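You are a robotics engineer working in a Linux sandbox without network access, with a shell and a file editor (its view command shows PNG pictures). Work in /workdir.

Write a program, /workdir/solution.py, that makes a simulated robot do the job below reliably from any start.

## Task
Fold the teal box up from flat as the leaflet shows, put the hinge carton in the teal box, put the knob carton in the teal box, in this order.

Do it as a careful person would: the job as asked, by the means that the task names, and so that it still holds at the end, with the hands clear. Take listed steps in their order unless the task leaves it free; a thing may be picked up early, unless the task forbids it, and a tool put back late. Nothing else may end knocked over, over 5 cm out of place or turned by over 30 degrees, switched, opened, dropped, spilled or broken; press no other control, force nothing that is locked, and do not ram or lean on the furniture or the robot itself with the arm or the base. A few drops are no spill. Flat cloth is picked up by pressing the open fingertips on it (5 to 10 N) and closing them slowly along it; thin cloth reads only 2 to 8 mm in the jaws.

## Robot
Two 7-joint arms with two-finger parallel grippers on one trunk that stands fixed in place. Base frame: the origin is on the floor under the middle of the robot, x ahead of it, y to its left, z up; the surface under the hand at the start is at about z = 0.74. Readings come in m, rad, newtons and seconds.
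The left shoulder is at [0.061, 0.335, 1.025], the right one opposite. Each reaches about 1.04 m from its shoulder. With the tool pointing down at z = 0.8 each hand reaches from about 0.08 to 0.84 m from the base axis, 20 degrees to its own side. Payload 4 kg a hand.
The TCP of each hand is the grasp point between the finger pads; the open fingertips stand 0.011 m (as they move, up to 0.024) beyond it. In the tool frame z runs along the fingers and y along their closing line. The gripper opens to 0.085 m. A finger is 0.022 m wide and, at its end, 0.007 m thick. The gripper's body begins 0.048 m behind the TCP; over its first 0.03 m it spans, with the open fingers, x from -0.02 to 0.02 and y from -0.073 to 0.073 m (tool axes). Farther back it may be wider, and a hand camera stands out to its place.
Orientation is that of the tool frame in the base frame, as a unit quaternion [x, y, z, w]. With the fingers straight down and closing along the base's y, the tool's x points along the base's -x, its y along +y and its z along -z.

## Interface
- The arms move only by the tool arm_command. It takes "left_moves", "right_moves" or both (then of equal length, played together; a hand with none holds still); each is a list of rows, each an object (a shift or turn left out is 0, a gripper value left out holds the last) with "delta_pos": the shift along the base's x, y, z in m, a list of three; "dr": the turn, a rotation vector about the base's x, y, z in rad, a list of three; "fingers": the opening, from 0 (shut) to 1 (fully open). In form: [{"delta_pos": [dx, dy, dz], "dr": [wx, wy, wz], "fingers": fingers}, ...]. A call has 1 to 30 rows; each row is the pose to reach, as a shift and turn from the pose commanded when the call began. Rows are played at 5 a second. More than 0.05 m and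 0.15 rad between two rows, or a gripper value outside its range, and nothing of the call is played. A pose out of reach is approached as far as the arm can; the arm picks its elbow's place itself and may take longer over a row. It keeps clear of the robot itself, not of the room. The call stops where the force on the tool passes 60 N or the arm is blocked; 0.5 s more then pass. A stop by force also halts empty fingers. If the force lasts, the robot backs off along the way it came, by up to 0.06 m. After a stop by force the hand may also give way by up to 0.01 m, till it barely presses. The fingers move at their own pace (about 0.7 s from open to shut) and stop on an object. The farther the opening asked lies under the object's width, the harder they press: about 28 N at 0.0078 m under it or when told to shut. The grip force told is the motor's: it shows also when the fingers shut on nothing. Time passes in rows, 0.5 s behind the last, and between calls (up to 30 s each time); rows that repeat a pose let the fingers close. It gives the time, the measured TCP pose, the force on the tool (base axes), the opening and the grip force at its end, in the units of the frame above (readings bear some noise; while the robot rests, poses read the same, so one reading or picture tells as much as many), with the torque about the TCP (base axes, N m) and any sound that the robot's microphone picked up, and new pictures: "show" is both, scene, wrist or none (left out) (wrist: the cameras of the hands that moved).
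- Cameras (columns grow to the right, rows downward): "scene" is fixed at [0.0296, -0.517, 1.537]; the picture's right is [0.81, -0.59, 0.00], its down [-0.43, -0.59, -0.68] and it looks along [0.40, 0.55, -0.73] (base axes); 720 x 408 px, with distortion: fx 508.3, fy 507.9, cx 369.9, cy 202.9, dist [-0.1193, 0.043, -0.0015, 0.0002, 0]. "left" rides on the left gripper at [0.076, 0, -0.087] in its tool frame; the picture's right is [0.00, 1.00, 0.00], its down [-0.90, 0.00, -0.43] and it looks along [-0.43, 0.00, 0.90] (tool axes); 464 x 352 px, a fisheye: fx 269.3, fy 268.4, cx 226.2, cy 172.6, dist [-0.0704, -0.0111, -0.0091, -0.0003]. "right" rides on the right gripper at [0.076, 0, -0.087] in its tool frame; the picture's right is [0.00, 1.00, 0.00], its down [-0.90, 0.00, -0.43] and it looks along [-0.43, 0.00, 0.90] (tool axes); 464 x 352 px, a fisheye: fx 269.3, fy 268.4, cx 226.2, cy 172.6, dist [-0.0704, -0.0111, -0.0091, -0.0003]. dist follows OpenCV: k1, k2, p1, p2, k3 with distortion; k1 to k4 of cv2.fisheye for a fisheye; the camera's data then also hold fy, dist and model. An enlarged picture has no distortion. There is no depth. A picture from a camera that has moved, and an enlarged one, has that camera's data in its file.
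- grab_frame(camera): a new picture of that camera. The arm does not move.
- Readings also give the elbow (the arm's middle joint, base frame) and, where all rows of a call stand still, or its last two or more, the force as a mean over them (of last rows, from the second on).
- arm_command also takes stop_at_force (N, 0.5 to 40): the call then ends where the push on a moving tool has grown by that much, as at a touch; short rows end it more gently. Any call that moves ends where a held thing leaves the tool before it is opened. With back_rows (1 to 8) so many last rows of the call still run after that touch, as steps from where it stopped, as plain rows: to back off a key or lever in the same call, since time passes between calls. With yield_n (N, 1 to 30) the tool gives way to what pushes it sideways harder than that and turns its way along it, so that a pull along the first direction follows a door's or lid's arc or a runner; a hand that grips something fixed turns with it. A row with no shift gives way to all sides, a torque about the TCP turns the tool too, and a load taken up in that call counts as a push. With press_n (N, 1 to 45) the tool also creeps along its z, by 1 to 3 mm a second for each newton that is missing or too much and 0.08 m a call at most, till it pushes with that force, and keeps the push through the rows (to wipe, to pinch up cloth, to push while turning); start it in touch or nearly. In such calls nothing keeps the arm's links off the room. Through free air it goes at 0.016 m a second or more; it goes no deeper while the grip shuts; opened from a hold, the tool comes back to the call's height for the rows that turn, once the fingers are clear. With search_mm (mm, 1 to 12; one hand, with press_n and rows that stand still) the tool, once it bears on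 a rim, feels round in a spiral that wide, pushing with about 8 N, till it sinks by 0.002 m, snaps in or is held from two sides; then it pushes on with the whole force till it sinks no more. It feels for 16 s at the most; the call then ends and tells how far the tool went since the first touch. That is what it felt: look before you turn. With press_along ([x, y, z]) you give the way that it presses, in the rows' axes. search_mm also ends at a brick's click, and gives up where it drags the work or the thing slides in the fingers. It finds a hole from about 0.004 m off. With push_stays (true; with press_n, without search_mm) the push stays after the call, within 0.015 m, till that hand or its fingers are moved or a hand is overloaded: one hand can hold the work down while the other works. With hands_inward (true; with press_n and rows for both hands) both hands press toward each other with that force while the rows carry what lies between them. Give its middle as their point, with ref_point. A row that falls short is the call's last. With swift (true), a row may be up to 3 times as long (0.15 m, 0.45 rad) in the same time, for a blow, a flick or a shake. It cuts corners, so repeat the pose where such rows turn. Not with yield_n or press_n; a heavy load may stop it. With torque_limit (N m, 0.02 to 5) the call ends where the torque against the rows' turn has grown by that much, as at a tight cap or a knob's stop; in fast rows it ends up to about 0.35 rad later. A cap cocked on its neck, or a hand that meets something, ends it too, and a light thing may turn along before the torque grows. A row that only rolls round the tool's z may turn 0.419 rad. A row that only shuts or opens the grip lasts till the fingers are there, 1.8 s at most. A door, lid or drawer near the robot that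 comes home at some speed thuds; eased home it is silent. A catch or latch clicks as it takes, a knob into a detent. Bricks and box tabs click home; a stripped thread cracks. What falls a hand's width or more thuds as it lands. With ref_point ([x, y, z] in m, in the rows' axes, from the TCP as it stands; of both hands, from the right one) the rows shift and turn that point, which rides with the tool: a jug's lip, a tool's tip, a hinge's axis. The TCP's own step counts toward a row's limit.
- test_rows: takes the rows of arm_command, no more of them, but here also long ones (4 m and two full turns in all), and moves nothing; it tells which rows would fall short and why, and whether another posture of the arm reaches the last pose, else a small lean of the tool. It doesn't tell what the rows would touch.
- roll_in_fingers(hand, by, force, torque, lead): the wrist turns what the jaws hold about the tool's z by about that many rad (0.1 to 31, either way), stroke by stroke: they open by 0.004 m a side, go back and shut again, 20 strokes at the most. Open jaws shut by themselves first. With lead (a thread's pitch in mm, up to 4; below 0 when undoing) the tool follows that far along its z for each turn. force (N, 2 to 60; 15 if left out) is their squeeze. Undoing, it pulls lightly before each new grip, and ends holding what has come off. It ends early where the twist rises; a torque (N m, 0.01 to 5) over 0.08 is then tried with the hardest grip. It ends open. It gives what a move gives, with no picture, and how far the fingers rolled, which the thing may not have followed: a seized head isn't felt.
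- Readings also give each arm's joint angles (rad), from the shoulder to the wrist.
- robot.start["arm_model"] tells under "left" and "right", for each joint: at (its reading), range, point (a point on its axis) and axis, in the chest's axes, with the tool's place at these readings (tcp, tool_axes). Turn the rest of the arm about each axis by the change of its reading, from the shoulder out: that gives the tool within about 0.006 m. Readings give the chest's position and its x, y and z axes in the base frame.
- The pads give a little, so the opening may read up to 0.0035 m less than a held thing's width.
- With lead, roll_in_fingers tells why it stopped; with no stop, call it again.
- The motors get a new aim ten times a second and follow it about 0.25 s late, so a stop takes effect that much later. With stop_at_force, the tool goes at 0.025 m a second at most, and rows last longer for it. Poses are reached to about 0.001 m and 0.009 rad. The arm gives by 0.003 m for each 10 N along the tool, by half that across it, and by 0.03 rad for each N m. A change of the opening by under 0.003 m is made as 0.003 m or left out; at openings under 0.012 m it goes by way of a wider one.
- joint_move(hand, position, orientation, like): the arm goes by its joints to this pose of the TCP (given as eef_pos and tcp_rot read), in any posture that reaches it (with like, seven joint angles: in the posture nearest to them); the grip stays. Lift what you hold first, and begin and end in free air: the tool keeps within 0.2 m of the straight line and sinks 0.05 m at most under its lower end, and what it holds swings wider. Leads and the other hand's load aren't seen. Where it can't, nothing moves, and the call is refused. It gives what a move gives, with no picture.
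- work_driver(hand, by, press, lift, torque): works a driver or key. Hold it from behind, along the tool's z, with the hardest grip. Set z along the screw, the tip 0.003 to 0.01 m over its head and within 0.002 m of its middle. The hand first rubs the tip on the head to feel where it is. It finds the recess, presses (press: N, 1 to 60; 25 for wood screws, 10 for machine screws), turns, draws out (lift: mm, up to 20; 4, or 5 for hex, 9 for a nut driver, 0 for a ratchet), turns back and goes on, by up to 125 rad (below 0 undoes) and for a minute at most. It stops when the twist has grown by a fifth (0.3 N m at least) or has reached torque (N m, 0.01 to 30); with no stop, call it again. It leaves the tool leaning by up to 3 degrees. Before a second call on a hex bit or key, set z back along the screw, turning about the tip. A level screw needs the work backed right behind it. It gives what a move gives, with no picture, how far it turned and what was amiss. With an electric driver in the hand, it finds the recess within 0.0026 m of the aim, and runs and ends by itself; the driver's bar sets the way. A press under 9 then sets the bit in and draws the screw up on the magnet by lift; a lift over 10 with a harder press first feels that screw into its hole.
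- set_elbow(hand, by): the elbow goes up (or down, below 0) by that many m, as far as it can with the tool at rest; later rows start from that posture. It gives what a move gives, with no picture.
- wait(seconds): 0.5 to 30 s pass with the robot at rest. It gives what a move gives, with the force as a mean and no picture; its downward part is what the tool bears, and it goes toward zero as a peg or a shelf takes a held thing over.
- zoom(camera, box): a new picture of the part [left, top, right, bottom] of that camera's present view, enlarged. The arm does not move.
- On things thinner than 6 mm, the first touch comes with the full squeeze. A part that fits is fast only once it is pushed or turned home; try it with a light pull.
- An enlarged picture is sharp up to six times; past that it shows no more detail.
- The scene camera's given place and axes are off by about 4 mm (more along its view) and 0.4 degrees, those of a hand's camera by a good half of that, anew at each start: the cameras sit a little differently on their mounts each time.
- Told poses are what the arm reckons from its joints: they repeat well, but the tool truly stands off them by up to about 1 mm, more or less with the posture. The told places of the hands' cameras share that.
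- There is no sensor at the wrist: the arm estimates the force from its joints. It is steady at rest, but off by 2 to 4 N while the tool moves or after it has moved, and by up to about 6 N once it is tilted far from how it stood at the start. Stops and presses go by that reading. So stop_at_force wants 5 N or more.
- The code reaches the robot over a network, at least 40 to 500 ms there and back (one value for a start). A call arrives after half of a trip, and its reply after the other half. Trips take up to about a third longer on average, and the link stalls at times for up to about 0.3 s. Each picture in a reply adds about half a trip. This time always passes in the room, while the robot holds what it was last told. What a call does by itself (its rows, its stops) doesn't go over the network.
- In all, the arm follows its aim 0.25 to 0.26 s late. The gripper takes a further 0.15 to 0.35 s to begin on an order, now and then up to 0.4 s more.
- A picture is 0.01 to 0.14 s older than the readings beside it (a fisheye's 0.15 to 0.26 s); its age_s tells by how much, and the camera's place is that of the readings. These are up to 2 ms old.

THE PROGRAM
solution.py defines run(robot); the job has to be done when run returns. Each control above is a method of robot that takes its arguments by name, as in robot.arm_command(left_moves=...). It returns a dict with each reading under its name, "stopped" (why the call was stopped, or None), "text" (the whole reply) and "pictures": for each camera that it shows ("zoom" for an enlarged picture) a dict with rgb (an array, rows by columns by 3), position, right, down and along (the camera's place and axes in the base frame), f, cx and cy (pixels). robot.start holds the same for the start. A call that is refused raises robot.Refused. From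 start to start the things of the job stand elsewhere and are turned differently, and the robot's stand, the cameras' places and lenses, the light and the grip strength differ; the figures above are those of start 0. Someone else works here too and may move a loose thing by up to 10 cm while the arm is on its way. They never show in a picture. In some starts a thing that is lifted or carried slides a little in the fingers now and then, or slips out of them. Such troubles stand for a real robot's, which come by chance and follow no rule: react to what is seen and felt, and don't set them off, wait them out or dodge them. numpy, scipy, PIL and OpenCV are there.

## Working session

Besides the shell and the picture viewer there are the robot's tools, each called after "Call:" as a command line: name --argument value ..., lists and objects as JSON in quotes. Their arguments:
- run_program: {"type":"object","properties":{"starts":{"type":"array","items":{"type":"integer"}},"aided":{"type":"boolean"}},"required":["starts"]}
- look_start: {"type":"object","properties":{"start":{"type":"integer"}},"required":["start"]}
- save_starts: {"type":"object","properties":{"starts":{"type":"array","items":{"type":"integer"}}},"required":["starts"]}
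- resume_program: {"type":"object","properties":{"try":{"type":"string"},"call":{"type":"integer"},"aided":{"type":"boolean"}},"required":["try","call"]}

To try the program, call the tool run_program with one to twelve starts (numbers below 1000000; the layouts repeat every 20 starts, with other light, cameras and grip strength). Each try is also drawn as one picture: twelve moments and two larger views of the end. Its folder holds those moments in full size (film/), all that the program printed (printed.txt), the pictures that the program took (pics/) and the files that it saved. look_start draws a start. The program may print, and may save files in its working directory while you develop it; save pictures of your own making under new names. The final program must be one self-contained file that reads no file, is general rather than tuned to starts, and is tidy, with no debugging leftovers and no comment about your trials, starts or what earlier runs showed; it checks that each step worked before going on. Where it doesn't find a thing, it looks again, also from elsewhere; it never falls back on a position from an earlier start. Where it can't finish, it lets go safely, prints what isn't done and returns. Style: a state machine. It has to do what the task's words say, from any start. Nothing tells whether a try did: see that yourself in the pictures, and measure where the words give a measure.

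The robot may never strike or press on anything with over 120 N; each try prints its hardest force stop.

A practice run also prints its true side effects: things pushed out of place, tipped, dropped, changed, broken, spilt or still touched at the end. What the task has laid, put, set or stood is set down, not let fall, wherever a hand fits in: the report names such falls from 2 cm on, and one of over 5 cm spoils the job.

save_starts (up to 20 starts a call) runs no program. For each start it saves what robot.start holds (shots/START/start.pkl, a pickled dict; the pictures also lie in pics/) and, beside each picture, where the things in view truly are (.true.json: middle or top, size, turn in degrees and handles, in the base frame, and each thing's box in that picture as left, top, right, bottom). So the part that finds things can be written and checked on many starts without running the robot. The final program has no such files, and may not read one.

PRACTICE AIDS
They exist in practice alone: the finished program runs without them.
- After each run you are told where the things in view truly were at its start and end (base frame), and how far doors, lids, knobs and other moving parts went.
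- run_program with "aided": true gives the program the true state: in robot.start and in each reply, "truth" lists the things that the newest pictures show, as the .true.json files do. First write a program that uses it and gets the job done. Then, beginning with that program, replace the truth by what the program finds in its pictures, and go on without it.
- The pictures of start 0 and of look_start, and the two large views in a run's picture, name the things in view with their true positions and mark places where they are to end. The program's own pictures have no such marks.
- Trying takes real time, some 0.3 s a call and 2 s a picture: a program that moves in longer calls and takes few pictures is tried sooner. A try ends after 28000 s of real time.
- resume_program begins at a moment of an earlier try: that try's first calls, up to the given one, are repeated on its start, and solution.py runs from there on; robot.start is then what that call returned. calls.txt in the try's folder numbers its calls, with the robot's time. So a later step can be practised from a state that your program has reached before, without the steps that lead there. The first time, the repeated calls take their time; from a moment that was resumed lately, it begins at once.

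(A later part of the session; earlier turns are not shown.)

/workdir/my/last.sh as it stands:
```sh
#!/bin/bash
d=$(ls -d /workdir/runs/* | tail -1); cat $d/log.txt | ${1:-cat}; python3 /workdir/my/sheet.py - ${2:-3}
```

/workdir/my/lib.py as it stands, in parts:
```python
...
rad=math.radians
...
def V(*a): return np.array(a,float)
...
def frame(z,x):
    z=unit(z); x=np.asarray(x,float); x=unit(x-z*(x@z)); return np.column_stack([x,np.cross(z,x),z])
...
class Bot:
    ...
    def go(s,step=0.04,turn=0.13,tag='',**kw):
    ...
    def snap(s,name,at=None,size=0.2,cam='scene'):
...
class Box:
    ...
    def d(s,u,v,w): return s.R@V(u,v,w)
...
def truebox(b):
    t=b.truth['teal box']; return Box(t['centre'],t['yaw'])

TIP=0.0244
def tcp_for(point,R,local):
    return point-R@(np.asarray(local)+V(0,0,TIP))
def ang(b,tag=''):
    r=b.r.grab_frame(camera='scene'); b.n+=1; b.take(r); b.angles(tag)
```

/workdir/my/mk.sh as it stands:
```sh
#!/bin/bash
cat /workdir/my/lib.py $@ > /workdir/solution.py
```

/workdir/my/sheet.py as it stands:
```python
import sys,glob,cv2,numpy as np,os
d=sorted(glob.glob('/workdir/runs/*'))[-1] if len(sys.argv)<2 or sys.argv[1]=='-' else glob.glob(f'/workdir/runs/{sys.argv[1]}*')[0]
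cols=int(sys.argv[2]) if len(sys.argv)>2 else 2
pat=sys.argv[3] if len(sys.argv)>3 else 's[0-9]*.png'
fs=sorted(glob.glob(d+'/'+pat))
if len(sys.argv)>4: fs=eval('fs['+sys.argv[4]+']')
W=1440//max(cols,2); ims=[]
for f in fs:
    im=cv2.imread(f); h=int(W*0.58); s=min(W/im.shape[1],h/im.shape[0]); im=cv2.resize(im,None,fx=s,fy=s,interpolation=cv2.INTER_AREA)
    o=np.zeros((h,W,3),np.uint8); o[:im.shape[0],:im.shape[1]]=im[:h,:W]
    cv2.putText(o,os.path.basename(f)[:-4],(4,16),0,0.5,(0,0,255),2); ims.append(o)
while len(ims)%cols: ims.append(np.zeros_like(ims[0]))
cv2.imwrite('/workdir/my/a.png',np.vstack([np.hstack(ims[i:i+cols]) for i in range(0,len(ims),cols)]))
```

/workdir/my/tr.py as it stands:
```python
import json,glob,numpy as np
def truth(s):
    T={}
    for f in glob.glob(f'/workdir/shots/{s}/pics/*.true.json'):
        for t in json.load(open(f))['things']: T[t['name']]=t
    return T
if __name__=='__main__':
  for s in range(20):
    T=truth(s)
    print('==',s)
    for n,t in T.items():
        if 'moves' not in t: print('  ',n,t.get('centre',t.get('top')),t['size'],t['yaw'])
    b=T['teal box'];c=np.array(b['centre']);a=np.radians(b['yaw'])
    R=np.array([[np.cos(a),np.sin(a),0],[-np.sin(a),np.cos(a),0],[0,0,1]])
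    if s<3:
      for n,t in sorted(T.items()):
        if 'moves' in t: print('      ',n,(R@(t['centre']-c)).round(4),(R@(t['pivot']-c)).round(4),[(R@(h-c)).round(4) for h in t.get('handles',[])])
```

```bash
cd /workdir; my/last.sh | cut -c1-130
```

```text
#1  t=3.3 l: p=[0.4834 0.1203 0.7767] e=[-0.1 -0.5  0.3] F=[ 2.2 -0.7  0.8] o=0.0 r: p=[0.2829 0.1416 0.821 ] e=[ 0.7 -0.9  1. ] F
#2  t=5.5 l: p=[0.4829 0.1205 0.7663] e=[-0.6 -0.3 11.9] F=[-2.6  5.4 25.7] o=0.0
#3 side 0 0.01 t=6.6 r: p=[0.2912 0.1408 0.7754] e=[ 0.1 -0.6  1. ] F=[ 2.9  0.1 -0.3] o=0.0
#4  t=9.3 r: p=[0.3051 0.1395 0.7649] e=[-5.9  0.5  0.2] F=[-7.  -0.1  1.8] o=0.0
#5  t=10.7 r: p=[0.3053 0.1396 0.7669] e=[-5.7  0.6 -0.5] F=[-7.1  0.  -0.9] o=0.0
     box [0.444, 0.122, 0.741] 83.0 0 bw=1
#7  t=13.1 r: p=[0.3115 0.1382 0.7749] e=[ 0.5 -0.8  0.5] F=[ 2.9 -0.1 -0.8] o=0.0
    side0_0.01 box [0.445, 0.122, 0.741] 83.0 0 bw=0
#9  t=15.5 r: p=[0.2863 0.1419 0.7943] e=[ 0.1 -0.1 -0.1] F=[ 1.8  1.1 -2.3] o=0.0
     box [0.445, 0.122, 0.741] 83.0 0 bw=0
#11 side 5 0.005 t=16.7 r: p=[0.2931 0.1407 0.7746] e=[ 0.   0.  -0.7] F=[ 3.1 -0.6  0.3] o=0.0
#12  t=19.3 r: p=[0.3036 0.1393 0.7646] e=[-4.3  0.5 -1. ] F=[-4.4  0.5  0.2] o=0.0
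#13  t=20.6 r: p=[0.3035 0.1395 0.7664] e=[-4.4  0.7 -1.9] F=[-3.2  0.1 -1.5] o=0.0
     box [0.445, 0.122, 0.742] 83.0 0 bw=1
#15  t=23.1 r: p=[0.3079 0.1391 0.775 ] e=[-0.   0.3 -0.3] F=[ 1.6  0.1 -2. ] o=0.0
    side5_0.005 box [0.445, 0.122, 0.741] 83.0 0 bw=0
#17  t=24.7 r: p=[0.2879 0.1414 0.795 ] e=[-0.2  0.1 -0.3] F=[ 0.6 -0.9 -1.6] o=0.0
     box [0.445, 0.122, 0.741] 83.0 0 bw=0
#19 side 5 0.01 t=25.9 r: p=[0.293  0.1408 0.7749] e=[-0.1  0.1 -0.4] F=[ 0.5 -0.4 -0.2] o=0.0
#20  t=28.7 r: p=[0.3052 0.14   0.7645] e=[-7.7  1.8 -1.1] F=[-9.9  1.7  0.8] o=0.0
#21  t=30.1 r: p=[0.3052 0.14   0.7666] e=[-7.7  1.8 -1.7] F=[-8.4  2.5 -2. ] o=0.0
     box [0.446, 0.122, 0.741] 83.0 0 bw=2
#23  t=32.5 r: p=[0.3059 0.1394 0.7731] e=[-7.   1.2 -2.2] F=[-7.2  2.6 -2. ] o=0.0
    side5_0.01 box [0.446, 0.122, 0.742] 83.0 0 bw=7
#25  t=34.1 r: p=[0.2881 0.1411 0.7947] e=[ 0.  -0.2 -0.6] F=[ 1.8  1.2 -1.7] o=0.0
     box [0.446, 0.122, 0.741] 83.0 0
#27 back 0 0.005 t=38.3 r: p=[0.3008 0.1405 0.7752] e=[0.7 0.6 0.8] F=[ 2.1 -0.5  0.4] o=0.0
#28  t=40.9 r: p=[0.3151 0.1384 0.7665] e=[0.1 0.3 1.8] F=[-0.7 -0.7  1.6] o=0.0
#29  t=42.2 r: p=[0.315  0.1381 0.7677] e=[0.  0.  0.3] F=[ 1.3 -0.8 -1.5] o=0.0
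     box [0.446, 0.122, 0.741] 83.0 0
#31  t=44.7 r: p=[0.3151 0.1378 0.7743] e=[ 0.1 -0.3 -0.1] F=[ 1.9  0.1 -1.2] o=0.0
    back0_0.005 box [0.446, 0.122, 0.741] 83.0 0
#33  t=46.4 r: p=[0.2956 0.1408 0.7945] e=[0.5 0.3 0.1] F=[ 1.3 -1.  -2.3] o=0.0
     box [0.446, 0.122, 0.741] 83.0 0
#35 back 10 0.005 t=47.8 r: p=[0.2962 0.1408 0.7758] e=[0.2 0.4 0.6] F=[ 2.5 -0.6 -0.5] o=0.0
#36  t=50.3 r: p=[0.3111 0.1381 0.7658] e=[ 0.2 -0.5  0.3] F=[ 1.  -0.8 -0.9] o=0.0
#37  t=51.7 r: p=[0.311  0.1385 0.7683] e=[ 0.1 -0.1  0.1] F=[ 1.1 -0.4 -0.9] o=0.0
     box [0.446, 0.122, 0.741] 83.0 0
#39  t=54.1 r: p=[0.3109 0.1388 0.7755] e=[0.  0.2 0.3] F=[ 2.   0.2 -1.9] o=0.0
    back10_0.005 box [0.446, 0.122, 0.741] 83.0 0
#41  t=55.8 r: p=[0.2913 0.1408 0.7956] e=[ 0.3 -0.2  0.4] F=[ 1.5 -1.1 -2. ] o=0.0
     box [0.446, 0.122, 0.741] 83.0 0
#43 back 10 0.01 t=56.8 r: p=[0.2961 0.1406 0.7754] e=[0.1 0.2 0.2] F=[2.7 0.4 0.5] o=0.0
#44  t=59.6 r: p=[0.3167 0.1381 0.7668] e=[0.9 0.1 1.3] F=[ 0.1 -0.3  1.2] o=0.0
#45  t=60.9 r: p=[0.3156 0.1379 0.7685] e=[-0.2 -0.1  0.3] F=[ 1.3  0.2 -0.5] o=0.0
     box [0.446, 0.122, 0.741] 83.0 0
#47  t=63.4 r: p=[0.3164 0.1383 0.7752] e=[ 0.6  0.3 -0. ] F=[ 1.7 -0.5 -1.2] o=0.0
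    back10_0.01 box [0.446, 0.122, 0.741] 83.0 0
#49  t=65.2 r: p=[0.2912 0.1406 0.7963] e=[ 0.2 -0.4  1.1] F=[ 0.8  1.1 -1.8] o=0.0
     box [0.446, 0.122, 0.741] 83.0 0
#51 back 20 0.005 t=66.5 r: p=[0.2923 0.1412 0.7758] e=[0.1 0.3 0.5] F=[ 1.6 -2.2  0.8] o=0.0
#52  t=69.0 r: p=[0.3075 0.1391 0.7659] e=[0.4 0.  0.3] F=[-0.2 -0.3  0.1] o=0.0
#53  t=70.4 r: p=[0.3074 0.1395 0.7686] e=[0.3 0.4 0.3] F=[-0.1 -0.2 -0.7] o=0.0
     box [0.446, 0.122, 0.741] 83.0 0
#55  t=72.8 r: p=[0.3074 0.1392 0.7759] e=[0.3 0.1 0.6] F=[ 0.7 -0.4 -1.8] o=0.0
    back20_0.005 box [0.446, 0.122, 0.741] 83.0 0
#57  t=74.6 r: p=[0.2874 0.1411 0.7959] e=[ 0.1 -0.4  0.6] F=[ 1.9 -0.7 -1.5] o=0.0
     box [0.446, 0.122, 0.741] 83.0 0
#59 pad 0 0.005 t=76.1 r: p=[0.3502 0.1341 0.7615] e=[1.  0.2 0.5] F=[ 1.5 -0.3  1.7] o=0.0853
#60  t=78.6 r: p=[0.3635 0.1327 0.7534] e=[-0.6  0.6  2.1] F=[-2.4  0.9  2.2] o=0.0857
#61  t=80.0 r: p=[0.3645 0.1318 0.7536] e=[ 0.4 -0.3 -0.4] F=[ 0.   0.2 -0.6] o=0.0853
     box [0.446, 0.122, 0.741] 83.0 0
#63  t=82.4 r: p=[0.365  0.1328 0.7617] e=[0.9 0.7 0.7] F=[ 1.1 -0.7 -1.5] o=0.0853
    pad0_0.005 box [0.446, 0.122, 0.741] 83.0 0
#65  t=84.1 r: p=[0.3448 0.1345 0.7812] e=[0.5 0.  0.2] F=[ 1.9 -0.1 -1.4] o=0.0853
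     box [0.446, 0.122, 0.741] 83.0 0
#67 pad 20 0.008 t=86.0 r: p=[0.3077 0.1391 0.7787] e=[0.8 0.  0.9] F=[ 1.8 -0.4  0.8] o=0.0168
#68  t=88.8 r: p=[0.3241 0.1379 0.7699] e=[-0.6  1.   1.8] F=[-0.7  0.2  2.4] o=0.0172
#69  t=90.1 r: p=[0.325  0.1363 0.7711] e=[ 0.3 -0.6  0.3] F=[ 1.1  0.2 -0.5] o=0.0168
     box [0.446, 0.122, 0.741] 83.0 0
#71  t=92.6 r: p=[0.3248 0.1371 0.778 ] e=[0.1 0.2 0.2] F=[ 2.4  0.8 -0.9] o=0.0168
    pad20_0.008 box [0.446, 0.122, 0.741] 83.0 0
#73  t=94.2 r: p=[0.3023 0.1391 0.7983] e=[ 0.4 -0.6  0.5] F=[ 2.2 -0.8 -1.2] o=0.0168
     box [0.446, 0.122, 0.741] 83.0 0
```

View /workdir/my/a.png

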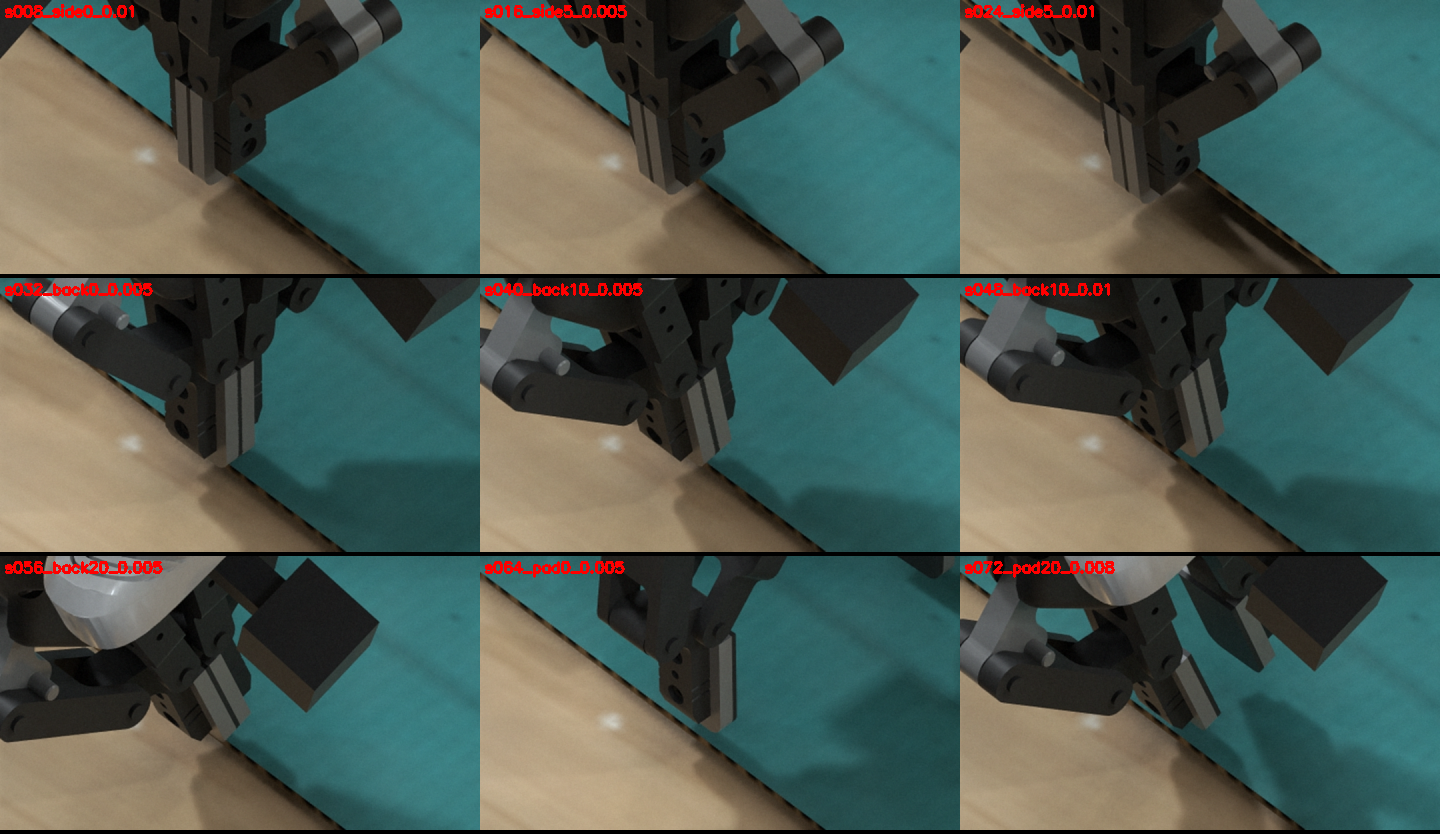

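```bash
cd /workdir; cat >> my/lib.py <<'E'
def tipz(o): return 0.0244+0.05715*(math.sqrt(1-((o/2-0.0052)/0.05715)**2)-0.9958)
E
cat > my/e.py <<'E'
def run(robot):
    b=Bot(robot); B=truebox(b)
    RL=frame(B.d(-0.4,0.15,-1),B.d(0,1,0))
    hp=lambda w: tcp_for(B.p(0.02,-0.06,w),RL,(-0.011,0.007,0))
    RR=frame(B.d(0,0,-1),B.d(-1,0,0))
    b.go(left=[(hp(.05),RL,0),(hp(.01),)],right=[(B.p(0,.16,.08),RR,0.35)])
    b.go(left=[(hp(-.012),)]*3,step=.004)
    for tilt,depth,top in ((10,.003,15),(10,.006,15),(15,.003,15),(7,.006,15),(10,.008,130)):
        B=truebox(b); t=rad(tilt); z=B.d(0,-math.sin(t),-math.cos(t)); o=.035; f=o/.085
        RR=frame(z,B.d(-1,0,0)); s=np.sign(RR[:,1]@B.d(0,1,0)); loc=V(0,s*o/2,tipz(o)-TIP)
        e=lambda v,w: tcp_for(B.p(0,v,w),RR,loc)
        b.go(right=[(e(.14,.03),RR,f),(e(.14,.01),)],tag=f'{tilt} {depth}')
        b.go(right=[(e(.14,-.001),)]*2,step=.004)
        b.go(right=[(e(.13-depth,-.001),)]*3,step=.004)
        a0=0
        for a1 in (15,30,50,70,90,110,130):
            if a1>top: break
            L=lambda a: .0635-depth-0.012*min(1,a/60)*(a>15)*(a-15)/a
            b.go(right=[(e(.0665+L(a)*math.cos(rad(a)),.0005+L(a)*math.sin(rad(a))),) for a in np.arange(a0+2.5,a1+.1,2.5)]); a0=a1
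            if top>15: b.snap(f'a{a1}',B.p(0,.08,.03),.15)
            else: ang(b)
            if a1 in (50,90,130):
                p=b.cmd['right'][0]; b.go(right=[(p+B.d(0,.025,0),)],step=.01); ang(b,'rel'); 
                if a1<130: b.go(right=[(p,)],step=.01)
        p=b.cmd['right'][0]
        b.go(right=[(p+B.d(0,.025,0),),(p+B.d(0,.06,0.03),)],step=.01); ang(b,'rel')
    robot.wait(seconds=10); ang(b)
    robot.wait(seconds=30); b.snap(f'end',B.p(0,.08,.03),.15)
E
my/mk.sh my/e.py
```

```text
(no output)
```

Call:
run_program --starts '[2]' --aided true

```text
start 2: the program ran to its end; ended at 109 s after 61 calls; force stops 0; side effects: kit box is still touched; picture: runs/008_start2/film.png
truly, at the start (base frame, m): teal box middle [0.441, 0.123, 0.741], turned 83.0 degrees; hinge carton middle [0.36, 0.434, 0.754], turned 170.0 degrees; teal box inside top [0.437, 0.123, 0.743], turned 83.0 degrees; knob carton middle [0.429, -0.259, 0.754], turned -113.0 degrees; teal box left front ear middle [0.521, -0.023, 0.741], turned to 0.0 degrees (shut 90.0, open 0.0); teal box left inner wall middle [0.416, -0.085, 0.741], turned to 0.0 degrees (shut 90.0, open 0.0); teal box left wall top middle [0.42, -0.051, 0.741], turned to 0.0 degrees (shut 90.0, open 0.0); teal box right wall top middle [0.462, 0.296, 0.741], turned to 0.0 degrees (shut 90.0, open 0.0); teal box right outer wall middle [0.458, 0.262, 0.741], turned to 0.0 degrees (shut 90.0, open 0.0); teal box left outer wall middle [0.424, -0.016, 0.741], turned to 0.0 degrees (shut 90.0, open 0.0); teal box right inner wall middle [0.466, 0.33, 0.741], turned to 0.0 degrees (shut 90.0, open 0.0); leaflet middle [0.717, 0.064, 0.873], turned -100.0 degrees; teal box right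 front ear middle [0.554, 0.245, 0.741], turned to 0.0 degrees (shut 90.0, open 0.0); teal box right back ear middle [0.361, 0.268, 0.741], turned to 0.0 degrees (shut 90.0, open 0.0); teal box front wall middle [0.539, 0.111, 0.741], turned to 0.0 degrees (shut 90.0, open 0.0); teal box left back ear middle [0.329, 0.001, 0.741], turned to 0.0 degrees (shut 90.0, open 0.0)
truly, at the end (base frame, m): teal box middle [0.448, 0.121, 0.742], turned 84.0 degrees; hinge carton middle [0.36, 0.434, 0.754], turned 170.0 degrees; teal box inside top [0.444, 0.122, 0.743], turned 84.0 degrees; knob carton middle [0.429, -0.259, 0.754], turned -113.0 degrees; teal box front wall middle [0.546, 0.111, 0.742], turned to 1.2 degrees (shut 90.0, open 0.0); teal box back wall middle [0.352, 0.132, 0.749], turned to 13.5 degrees (shut 90.0, open 0.0); teal box right front ear middle [0.559, 0.245, 0.742], turned to 0.1 degrees (shut 90.0, open 0.0); teal box right outer wall middle [0.463, 0.26, 0.742], turned to 0.7 degrees (shut 90.0, open 0.0); teal box right back ear middle [0.367, 0.265, 0.749], turned to -0.0 degrees (shut 90.0, open 0.0); teal box left back ear middle [0.339, -0.003, 0.749], turned to -0.0 degrees (shut 90.0, open 0.0); teal box right wall top middle [0.467, 0.295, 0.742], turned to -0.1 degrees (shut 90.0, open 0.0); teal box left front ear middle [0.53, -0.023, 0.742], turned to 0.0 degrees (shut 90.0, open 0.0); teal box left outer wall middle [0.434, -0.018, 0.742], turned to 0.7 degrees (shut 90.0, open 0.0); teal box right inner wall middle [0.471, 0.329, 0.743], turned to -0.1 degrees (shut 90.0, open 0.0); teal box left wall top middle [0.43, -0.053, 0.742], turned to -0.1 degrees (shut 90.0, open 0.0); leaflet middle [0.717, 0.064, 0.873], turned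 -100.0 degrees
truly, parts that move: teal box left front ear turns from 90 (shut) to 0 (open) degrees: 0 at the start, 0 to 0 on the way, 0 at the end; teal box left inner wall turns from 90 (shut) to 0 (open) degrees: 0 at the start, 0 to 0 on the way, -0 at the end; teal box left wall top turns from 90 (shut) to 0 (open) degrees: 0 at the start, -0.1 to 0 on the way, -0.1 at the end; teal box right wall top turns from 90 (shut) to 0 (open) degrees: 0 at the start, -0.1 to 0 on the way, -0.1 at the end; teal box right outer wall turns from 90 (shut) to 0 (open) degrees: 0 at the start, 0 to 0.9 on the way, 0.7 at the end; teal box left outer wall turns from 90 (shut) to 0 (open) degrees: 0 at the start, 0 to 0.9 on the way, 0.7 at the end; teal box right inner wall turns from 90 (shut) to 0 (open) degrees: 0 at the start, -0.1 to 0 on the way, -0.1 at the end; teal box right front ear turns from 90 (shut) to 0 (open) degrees: 0 at the start, 0 to 0.1 on the way, 0.1 at the end
```

```bash
cd /workdir; my/last.sh | cut -c1-110
```

```text
#1  t=3.0 l: p=[0.4959 0.1391 0.7759] e=[ 0.  -0.4 -0.5] F=[ 2.7 -0.5  0.7] o=0.0 r: p=[0.2819 0.1426 0.82  ] 
#2  t=5.1 l: p=[0.4955 0.1396 0.7663] e=[-0.4  0.1 11.9] F=[-3.2  4.3 24.8] o=0.0
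#3 10 0.003 t=6.8 r: p=[0.3145 0.1385 0.7766] e=[-0.6  0.   0.6] F=[ 2.9 -0.7  1.4] o=0.0353
#4  t=8.1 r: p=[0.3144 0.1396 0.7662] e=[-0.7  1.1  1.2] F=[ 3.  -0.9  4. ] o=0.0353
#5  t=9.9 r: p=[0.3267 0.1369 0.7664] e=[-1.3  0.   1.4] F=[-2.2 -1.2  0.9] o=0.0357
#6  t=11.6 r: p=[0.33   0.1366 0.7829] e=[-0.1 -0.   0.8] F=[ 1.8 -0.7 -1.8] o=0.0353
     box [0.441, 0.123, 0.742] 83.0 0 bw=1
#8  t=13.9 r: p=[0.2701 0.1434 0.8121] e=[-0.4 -0.5 -0. ] F=[ 2.3 -0.2 -1. ] o=0.0353
    rel box [0.441, 0.123, 0.742] 83.0 0 bw=1
#10 10 0.006 t=15.1 r: p=[0.3155 0.1382 0.7764] e=[ 0.4 -0.3  0.4] F=[0.5 0.7 0.3] o=0.0353
#11  t=16.5 r: p=[0.3144 0.1384 0.7664] e=[-0.7 -0.1  1.4] F=[-0.4  0.4  3.1] o=0.0353
#12  t=18.2 r: p=[0.3275 0.1369 0.7664] e=[-3.5  0.4  1.4] F=[-5.9 -1.2  3.3] o=0.0359
#13  t=20.0 r: p=[0.329  0.1359 0.7793] e=[-4.  -0.4 -2.1] F=[-2.   1.1 -3.5] o=0.0357
     box [0.443, 0.122, 0.745] 83.0 3 bw=4 fw=2
#15  t=22.2 r: p=[0.2729 0.1435 0.8116] e=[-0.5 -0.1  0.2] F=[ 2.2  0.2 -2.4] o=0.0353
    rel box [0.443, 0.122, 0.742] 83.0 0 bw=0 fw=1
#17 15 0.003 t=23.5 r: p=[0.3148 0.1377 0.7773] e=[-0.  -0.   0.3] F=[ 0.7 -0.4 -1.1] o=0.0353
#18  t=24.8 r: p=[0.3147 0.1377 0.7679] e=[-0.1 -0.   1.9] F=[ 1.1 -1.7  2.5] o=0.0349
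#19  t=26.6 r: p=[0.326  0.1369 0.7678] e=[-1.7  0.7  1.8] F=[-3.5 -0.5  3.3] o=0.0357
#20  t=28.3 r: p=[0.3298 0.1357 0.7833] e=[ 0.  -0.2  0.1] F=[-0.4  0.5 -1. ] o=0.0353
     box [0.443, 0.122, 0.742] 83.0 0 bw=1 fw=1
#22  t=30.7 r: p=[0.2694 0.1431 0.814 ] e=[-0.8 -0.1  0.8] F=[ 3.2 -0.8 -0.3] o=0.0353
    rel box [0.443, 0.122, 0.742] 83.0 0 bw=1 fw=1
#24 7 0.006 t=32.0 r: p=[0.3177 0.1372 0.7759] e=[-0.8 -0.1  0.6] F=[ 1.4 -0.2 -1. ] o=0.0353
#25  t=33.3 r: p=[0.3181 0.1375 0.7653] e=[-0.4  0.2  1. ] F=[ 1.8 -3.2  2.9] o=0.0353
#26  t=35.1 r: p=[0.3302 0.1361 0.7652] e=[-4.1  0.8  0.9] F=[-3.9 -0.4  2.7] o=0.0359
#27  t=36.8 r: p=[0.3314 0.1356 0.7787] e=[-4.9  0.5 -1.9] F=[-4.9 -0.4 -3.1] o=0.0359
     box [0.444, 0.122, 0.745] 83.0 3 bw=4 fw=2
#29  t=39.2 r: p=[0.2762 0.1427 0.8113] e=[-0.5  0.3  0.7] F=[ 1.9 -0.8 -0.8] o=0.0353
    rel box [0.444, 0.122, 0.742] 83.0 0 bw=0 fw=1
#31 10 0.008 t=40.5 r: p=[0.3175 0.1373 0.7764] e=[-0.6 -0.2  0.4] F=[ 1.7 -0.2 -0.7] o=0.0353
#32  t=41.8 r: p=[0.3171 0.1374 0.7665] e=[-1.  -0.1  1.5] F=[ 2.4 -0.6  3.5] o=0.0353
#33  t=43.8 r: p=[0.3299 0.1363 0.7661] e=[-6.1  1.   1.1] F=[-6.3  1.   3.4] o=0.0363
#34  t=45.5 r: p=[0.3313 0.1353 0.7798] e=[-6.6  0.3 -1.1] F=[-6.2 -1.7 -2.2] o=0.0359
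    a15 box [0.445, 0.121, 0.744] 84.0 3 bw=4 fw=2
#36  t=47.4 r: p=[0.336  0.135  0.7908] e=[-10.    1.   -1.9] F=[-11.9  -0.8  -2.6] o=0.0367
    a30 box [0.447, 0.121, 0.746] 84.0 4 bw=10 fw=4 low=0 row=0
#38  t=49.6 r: p=[0.3508 0.134  0.8042] e=[-9.3  1.7  0.6] F=[-11.9  -1.7   2.4] o=0.0367
    a50 box [0.451, 0.121, 0.741] 84.0 0 bw=37 fw=1 low=0 row=0
#40  t=50.9 r: p=[0.3351 0.1354 0.8046] e=[-0.2  0.1  1. ] F=[2.5 0.7 0.9] o=0.0353
    rel box [0.45, 0.121, 0.742] 84.0 0 bw=13 fw=1 low=0 row=0
#42  t=52.3 r: p=[0.3601 0.1319 0.8037] e=[-0.  -0.4  0.1] F=[0.5 0.6 1.2] o=0.0353
#43  t=54.5 r: p=[0.3753 0.1303 0.8101] e=[-0.1 -0.1  0.3] F=[ 0.2  0.5 -0.7] o=0.0353
    a70 box [0.45, 0.121, 0.742] 84.0 0 bw=13 fw=1 low=0 row=0
#45  t=56.8 r: p=[0.3911 0.1278 0.8125] e=[ 0.  -0.7  0.5] F=[ 1.1  0.2 -0.6] o=0.0353
    a90 box [0.45, 0.121, 0.742] 84.0 0 bw=13 fw=1 low=0 row=0
#47  t=58.0 r: p=[0.3663 0.1314 0.8122] e=[ 0.  -0.1  0.2] F=[ 3.1 -0.4 -0.9] o=0.0353
    rel box [0.45, 0.121, 0.742] 84.0 0 bw=13 fw=1 low=0 row=0
#49  t=59.3 r: p=[0.3908 0.128  0.8116] e=[-0.3 -0.5 -0.4] F=[-0.1  0.   0.2] o=0.0353
#50  t=61.4 r: p=[0.4062 0.126  0.8093] e=[-0.2 -0.6  0.4] F=[0.7 0.9 0.7] o=0.0353
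    a110 box [0.45, 0.121, 0.742] 84.0 0 bw=13 fw=1 low=0 row=0
#52  t=63.7 r: p=[0.4196 0.1246 0.8012] e=[-0.1 -0.4  0.3] F=[ 1.8 -0.5  0.9] o=0.0353
    a130 box [0.45, 0.121, 0.742] 84.0 0 bw=13 fw=1 low=0 row=0
#54  t=64.9 r: p=[0.3947 0.1276 0.8017] e=[-0.2 -0.4  0.8] F=[ 2.1  1.1 -0.6] o=0.0353
    rel box [0.45, 0.121, 0.742] 84.0 0 bw=13 fw=1 low=0 row=0
#56  t=67.2 r: p=[0.3343 0.1354 0.8311] e=[-1.1  0.1  0.2] F=[ 1.   0.2 -0.6] o=0.0353
    rel box [0.449, 0.121, 0.742] 84.0 0 bw=13 fw=1 low=0 row=0
     box [0.449, 0.121, 0.742] 84.0 0 bw=13 fw=1 low=0 row=0
    end box [0.448, 0.121, 0.742] 84.0 0 bw=13 fw=1 low=0 row=0
```

View /workdir/my/a.png

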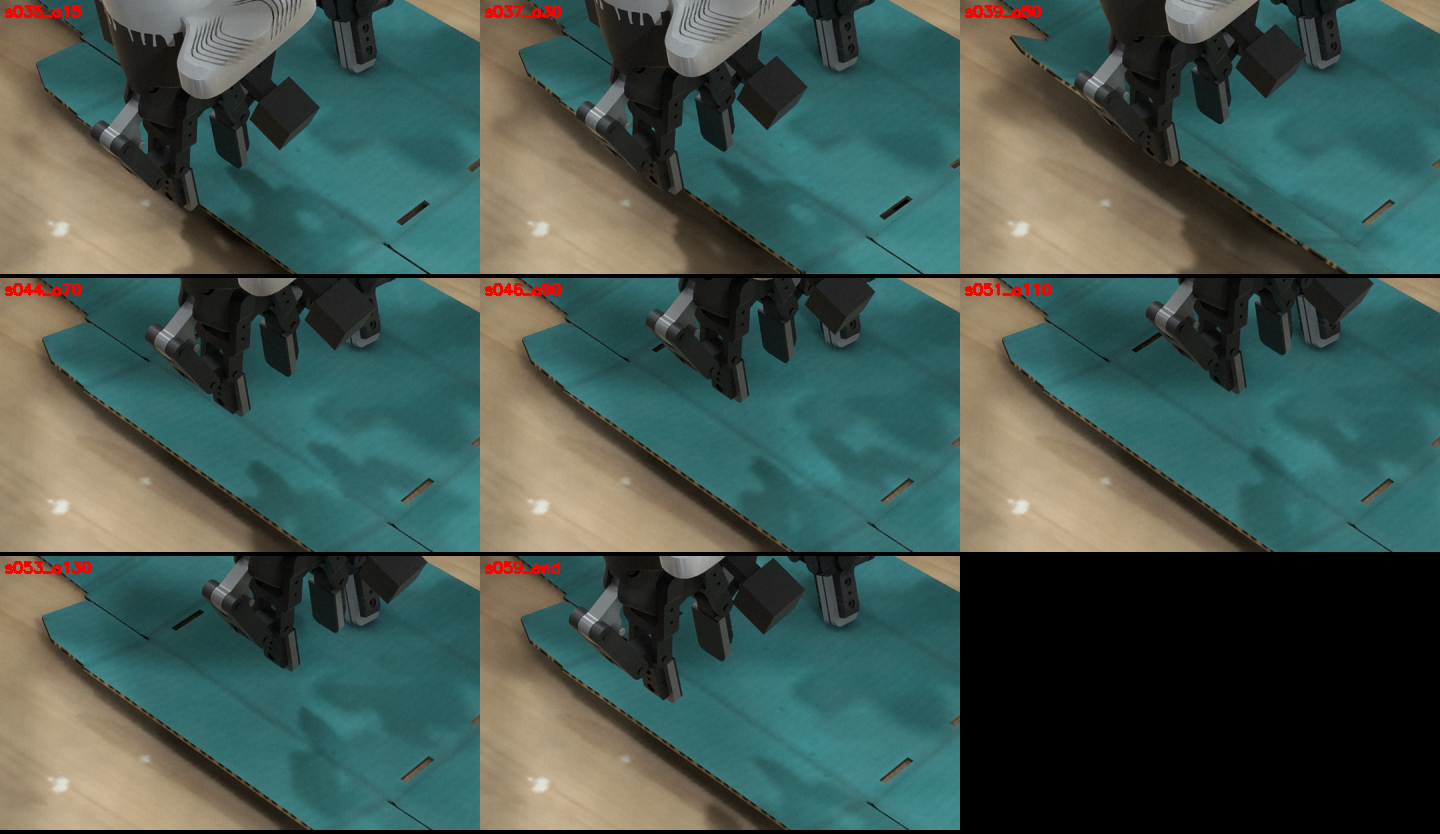

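```bash
cd /workdir
cat > my/steps.py <<'E'
def other(h): return 'left' if h=='right' else 'right'
def hold_pose(B,h,u,v,lean):
    k=1 if h=='left' else -1; t=rad(lean)
    R=frame(B.d(-k*math.sin(t),0,-math.cos(t)),B.d(0,1,0))
    loc=V(0,np.sign(R[:,1]@B.d(k,0,0))*.006,0)
    return (lambda w: tcp_for(B.p(u,v,w),R,loc)),R
def pad_pose(B,out,x,tilt,o):
    t=rad(tilt); R=frame(-out*math.sin(t)+V(0,0,-math.cos(t)),x)
    loc=V(0,np.sign(R[:,1]@out)*o/2,tipz(o)-TIP-.0007)
    return (lambda p: tcp_for(p,R,loc)),R
def long_wall(b,s,h,overs):
    B=truebox(b); k=1 if h=='left' else -1; g=other(h); o=.03
    hp,RH=hold_pose(B,g,-k*.04,-s*.02,28)
    pp,R=pad_pose(B,B.d(0,s,0),B.d(k,0,0),10,o)
    e=lambda v,w: pp(B.p(k*.015,s*v,w))
    b.go(**{g:[(hp(.10),RH,0)],h:[(e(.14,.12),R,o/.085)]},tag='approach')
    b.go(**{g:[(hp(.01),)],h:[(e(.14,.01),)]})
    b.go(**{g:[(hp(-.010),)]*3,h:[(e(.14,-.0003),)]*3},step=.004)
    b.go(**{h:[(e(.122,-.0003),)]*2},step=.004)
    def arc(a):
        r=np.interp(a,[0,25,55,90],[.0555,.057,.056,.047]); t=rad(a)
        return e(.0665+r*math.cos(t),.001+r*math.sin(t))
    b.go(**{h:[(arc(a),) for a in np.arange(3,30.1,3)]}); ang(b,'30')
    b.go(**{h:[(arc(a),) for a in np.arange(35,60.1,5)]}); ang(b,'60')
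    a0=60
    for a1 in overs:
        b.go(**{h:[(arc(a),) for a in np.arange(a0+5,a1+.1,5)]}); b.snap(f'a{a1}',B.p(0,0,.05),.25)
        a0=a1-40
        b.go(**{h:[(arc(a),) for a in np.arange(a1-10,a0-.1,-10)]}); ang(b,'rel')
    b.go(**{g:[(hp(.10),)],h:[(b.cmd[h][0]+V(0,0,.06),)]}); ang(b,'free')
E
cat > my/e.py <<'E'
def run(robot):
    b=Bot(robot)
    long_wall(b,1,'right',(100,110,120))
    long_wall(b,-1,'right',(100,110,120))
    b.snap('end',truebox(b).p(0,0,.03),.3)
E
my/mk.sh my/steps.py my/e.py
```

```text
(no output)
```

Call:
run_program --starts '[2]' --aided true

```text
start 2: the program crashed; ended at 32 s after 26 calls; force stops 0; side effects: none; picture: runs/009_start2/film.png
truly, at the start (base frame, m): teal box middle [0.441, 0.123, 0.741], turned 83.0 degrees; hinge carton middle [0.36, 0.434, 0.754], turned 170.0 degrees; teal box inside top [0.437, 0.123, 0.743], turned 83.0 degrees; knob carton middle [0.429, -0.259, 0.754], turned -113.0 degrees; teal box left front ear middle [0.521, -0.023, 0.741], turned to 0.0 degrees (shut 90.0, open 0.0); teal box left inner wall middle [0.416, -0.085, 0.741], turned to 0.0 degrees (shut 90.0, open 0.0); teal box left wall top middle [0.42, -0.051, 0.741], turned to 0.0 degrees (shut 90.0, open 0.0); teal box right wall top middle [0.462, 0.296, 0.741], turned to 0.0 degrees (shut 90.0, open 0.0); teal box right outer wall middle [0.458, 0.262, 0.741], turned to 0.0 degrees (shut 90.0, open 0.0); teal box left outer wall middle [0.424, -0.016, 0.741], turned to 0.0 degrees (shut 90.0, open 0.0); teal box right inner wall middle [0.466, 0.33, 0.741], turned to 0.0 degrees (shut 90.0, open 0.0); leaflet middle [0.717, 0.064, 0.873], turned -100.0 degrees; teal box right front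 ear middle [0.554, 0.245, 0.741], turned to 0.0 degrees (shut 90.0, open 0.0); teal box right back ear middle [0.361, 0.268, 0.741], turned to 0.0 degrees (shut 90.0, open 0.0); teal box front wall middle [0.539, 0.111, 0.741], turned to 0.0 degrees (shut 90.0, open 0.0); teal box left back ear middle [0.329, 0.001, 0.741], turned to 0.0 degrees (shut 90.0, open 0.0)
truly, at the end (base frame, m): teal box middle [0.443, 0.122, 0.741], turned 84.0 degrees; hinge carton middle [0.36, 0.434, 0.754], turned 170.0 degrees; teal box inside top [0.439, 0.123, 0.743], turned 84.0 degrees; knob carton middle [0.429, -0.259, 0.754], turned -113.0 degrees; teal box back wall middle [0.345, 0.133, 0.742], turned to 0.0 degrees (shut 90.0, open 0.0); teal box right outer wall middle [0.458, 0.261, 0.742], turned to 0.0 degrees (shut 90.0, open 0.0); teal box right back ear middle [0.362, 0.267, 0.742], turned to 0.0 degrees (shut 90.0, open 0.0); teal box front wall middle [0.54, 0.111, 0.742], turned to 0.0 degrees (shut 90.0, open 0.0); teal box right wall top middle [0.462, 0.296, 0.742], turned to -0.0 degrees (shut 90.0, open 0.0); teal box right front ear middle [0.554, 0.245, 0.742], turned to 0.0 degrees (shut 90.0, open 0.0); teal box left outer wall middle [0.427, -0.017, 0.742], turned to 0.0 degrees (shut 90.0, open 0.0); teal box right inner wall middle [0.466, 0.33, 0.742], turned to -0.0 degrees (shut 90.0, open 0.0); teal box left front ear middle [0.524, -0.022, 0.742], turned to 0.0 degrees (shut 90.0, open 0.0); teal box left wall top middle [0.423, -0.051, 0.742], turned to -0.0 degrees (shut 90.0, open 0.0); teal box left back ear middle [0.332, -0.001, 0.742], turned to 0.0 degrees (shut 90.0, open 0.0); teal box left inner wall middle [0.419, -0.086, 0.742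], turned to -0.0 degrees (shut 90.0, open 0.0)
truly, parts that move: teal box left front ear turns from 90 (shut) to 0 (open) degrees: 0 at the start, 0 to 0 on the way, 0 at the end; teal box left inner wall turns from 90 (shut) to 0 (open) degrees: 0 at the start, 0 to 0 on the way, -0 at the end; teal box left wall top turns from 90 (shut) to 0 (open) degrees: 0 at the start, 0 to 0 on the way, -0 at the end; teal box right wall top turns from 90 (shut) to 0 (open) degrees: 0 at the start, 0 to 0 on the way, -0 at the end; teal box right outer wall turns from 90 (shut) to 0 (open) degrees: 0 at the start, 0 to 0 on the way, 0 at the end; teal box left outer wall turns from 90 (shut) to 0 (open) degrees: 0 at the start, 0 to 0 on the way, 0 at the end; teal box right inner wall turns from 90 (shut) to 0 (open) degrees: 0 at the start, 0 to 0 on the way, -0 at the end; teal box right front ear turns from 90 (shut) to 0 (open) degrees: 0 at the start, 0 to 0 on the way, 0 at the end
Traceback (most recent call last):
  File "solution.py", line 123, in run
    long_wall(b,-1,'right',(100,110,120))
    ~~~~~~~~~^^^^^^^^^^^^^^^^^^^^^^^^^^^^
  File "solution.py", line 107, in long_wall
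    b.go(**{g:[(hp(-.010),)]*3,h:[(e(.14,-.0003),)]*3},step=.004)
    ~~~~^^^^^^^^^^^^^^^^^^^^^^^^^^^^^^^^^^^^^^^^^^^^^^^^^^^^^^^^^
  File "solution.py", line 47, in go
    r=s.r.arm_command(**a,**kw); s.n+=1; s.take(r)
Refused: row 1 steps farther than a row can; nothing moved
```

```bash
cd /workdir; my/last.sh | sed 's/p=\[[^]]*\] //g' | cut -c1-220
```

```text
#1 approach t=3.1 l: e=[-0.2 -0.1 -0.2] F=[ 2.1  0.7 -0.3] o=0.0 r: e=[-0.1  0.  -0.2] F=[ 3.  -0.5  0.1] o=0.03
#2  t=5.0 l: e=[-0.4  0.3  0. ] F=[2.7 0.2 0.1] o=0.0 r: e=[1.1 0.6 0.8] F=[ 1.6 -0.8 -0.8] o=0.03
#3  t=7.2 l: e=[ 0.1  0.6 10.1] F=[-2.6  2.9 20.6] o=0.0 r: e=[0.4 0.3 1.5] F=[0.3 0.2 3.9] o=0.03
#4  t=8.9 r: e=[-4.8  1.2  1.3] F=[-8.2 -1.3  4.6] o=0.0313
#5  t=11.6 r: e=[ 0.3 -0.1  0.5] F=[ 0.8  0.3 -1.1] o=0.03
    30 box [0.443, 0.122, 0.741] 84.0 0
#7  t=13.6 r: e=[ 0.  -0.   0.6] F=[ 0.5 -1.3 -0.5] o=0.03
    60 box [0.443, 0.122, 0.741] 84.0 0
#9  t=15.9 r: e=[0.4 0.1 0.8] F=[ 1.   0.1 -0.8] o=0.03
    a100 box [0.443, 0.122, 0.741] 84.0 0
#11  t=18.1 r: e=[ 0.2 -0.   0.1] F=[ 1.8 -0.2 -0.5] o=0.03
    rel box [0.443, 0.122, 0.741] 84.0 0
#13  t=20.7 r: e=[-0.5 -0.3 -0.1] F=[ 1.2  0.9 -0.1] o=0.03
    a110 box [0.443, 0.122, 0.741] 84.0 0
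#15  t=22.2 r: e=[-0.4 -0.2  0.6] F=[ 2.5  0.3 -1.7] o=0.03
    rel box [0.443, 0.122, 0.741] 84.0 0
#17  t=24.8 r: e=[-0.5 -0.2 -0.1] F=[ 0.2 -0.5 -0.2] o=0.03
    a120 box [0.443, 0.122, 0.741] 84.0 0
#19  t=26.3 r: e=[-0.2 -0.1  0.5] F=[ 0.9 -0.2 -1.6] o=0.03
    rel box [0.443, 0.122, 0.741] 84.0 0
#21  t=27.5 l: e=[-0.4  0.6  0.1] F=[ 1.9  0.4 -1.7] o=0.0 r: e=[ 0.4 -0.8  0. ] F=[ 1.   0.5 -2.3] o=0.03
    free box [0.443, 0.122, 0.741] 84.0 0
#23 approach t=29.9 l: e=[ 0.5 -0.1 -0.4] F=[ 2.6  0.2 -1.8] o=0.0 r: e=[-104.7   11.8   -5.5] F=[ 0.9  1.2 -0.3] o=0.03 right hand out of reach, approached as far as the arm can: row 3 (row 3: joint 7 at its en
#24  t=30.8 l: e=[-0.5 -0.4 59.9] F=[ 0.  -0.1 -0.4] o=0.0 r: e=[-104.1   11.   103.5] F=[ 1.3  1.1 -0.3] o=0.03 right hand out of reach, approached as far as the arm can: row 1 (row 1: joint 7 at its en
#25  t=31.8 l: e=[ 0.1  0.2 71.9] F=[2.4 0.6 0.8] o=0.0 r: e=[-50.    3.5  54.3] F=[0.8 0.3 1.4] o=0.03 right hand out of reach, approached as far as the arm can: row 2 (row 2: joint 7 at its en
```

View /workdir/my/a.png

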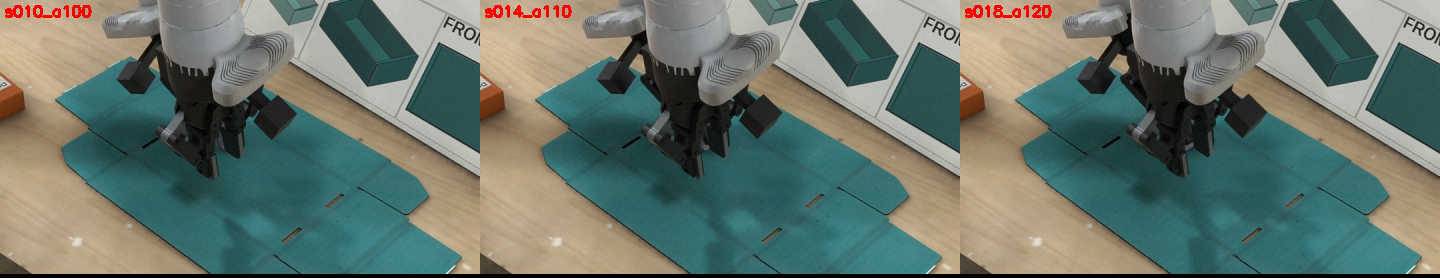

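```bash
cd /workdir; cat > my/e.py <<'E'
def run(robot):
    b=Bot(robot); B=truebox(b); s=1;k=-1;h='right';g='left'
    hp,RH=hold_pose(B,g,0,-.03,28)
    b.go(left=[(hp(.10),RH,0),(hp(.01),)],right=[(B.p(0,.14,.1),frame([0,0,-1],B.d(-1,0,0)),.5)])
    b.go(left=[(hp(-.012),)]*3,step=.004)
    for tilt,depth,o in ((10,.008,.03),(5,.008,.06),(16,.008,.03),(10,.013,.03),(3,.008,.085),(21,.008,.03)):
        B=truebox(b)
        pp,R=pad_pose(B,B.d(0,s,0),B.d(k,0,0),tilt,o)
        e=lambda v,w: pp(B.p(0,s*v,w+.007*math.sin(rad(tilt))))
        b.go(right=[(e(.14,.03),R,o/.085),(e(.14,.01),)],tag=f'======{tilt} {depth}')
        b.go(right=[(e(.14,-.0015),)]*2,step=.004)
        b.go(right=[(e(.13-depth,-.0015),)]*2,step=.004)
        for w in (0.001,.004,.008,.014,.022):
            b.go(right=[(e(.13-depth-w*w/.127,w),)],step=.002,tag=str(w))
            if w==.001: b.snap(f't{tilt}',B.p(0,.13,.005),.045)
            else: ang(b)
            if b.truth['teal box back wall']['now']<.5 and w>.002: break
        b.go(right=[(e(.145,.02),),(e(.145,.03),)],step=.01); ang(b)
E
my/mk.sh my/steps.py my/e.py
```

```text
(no output)
```

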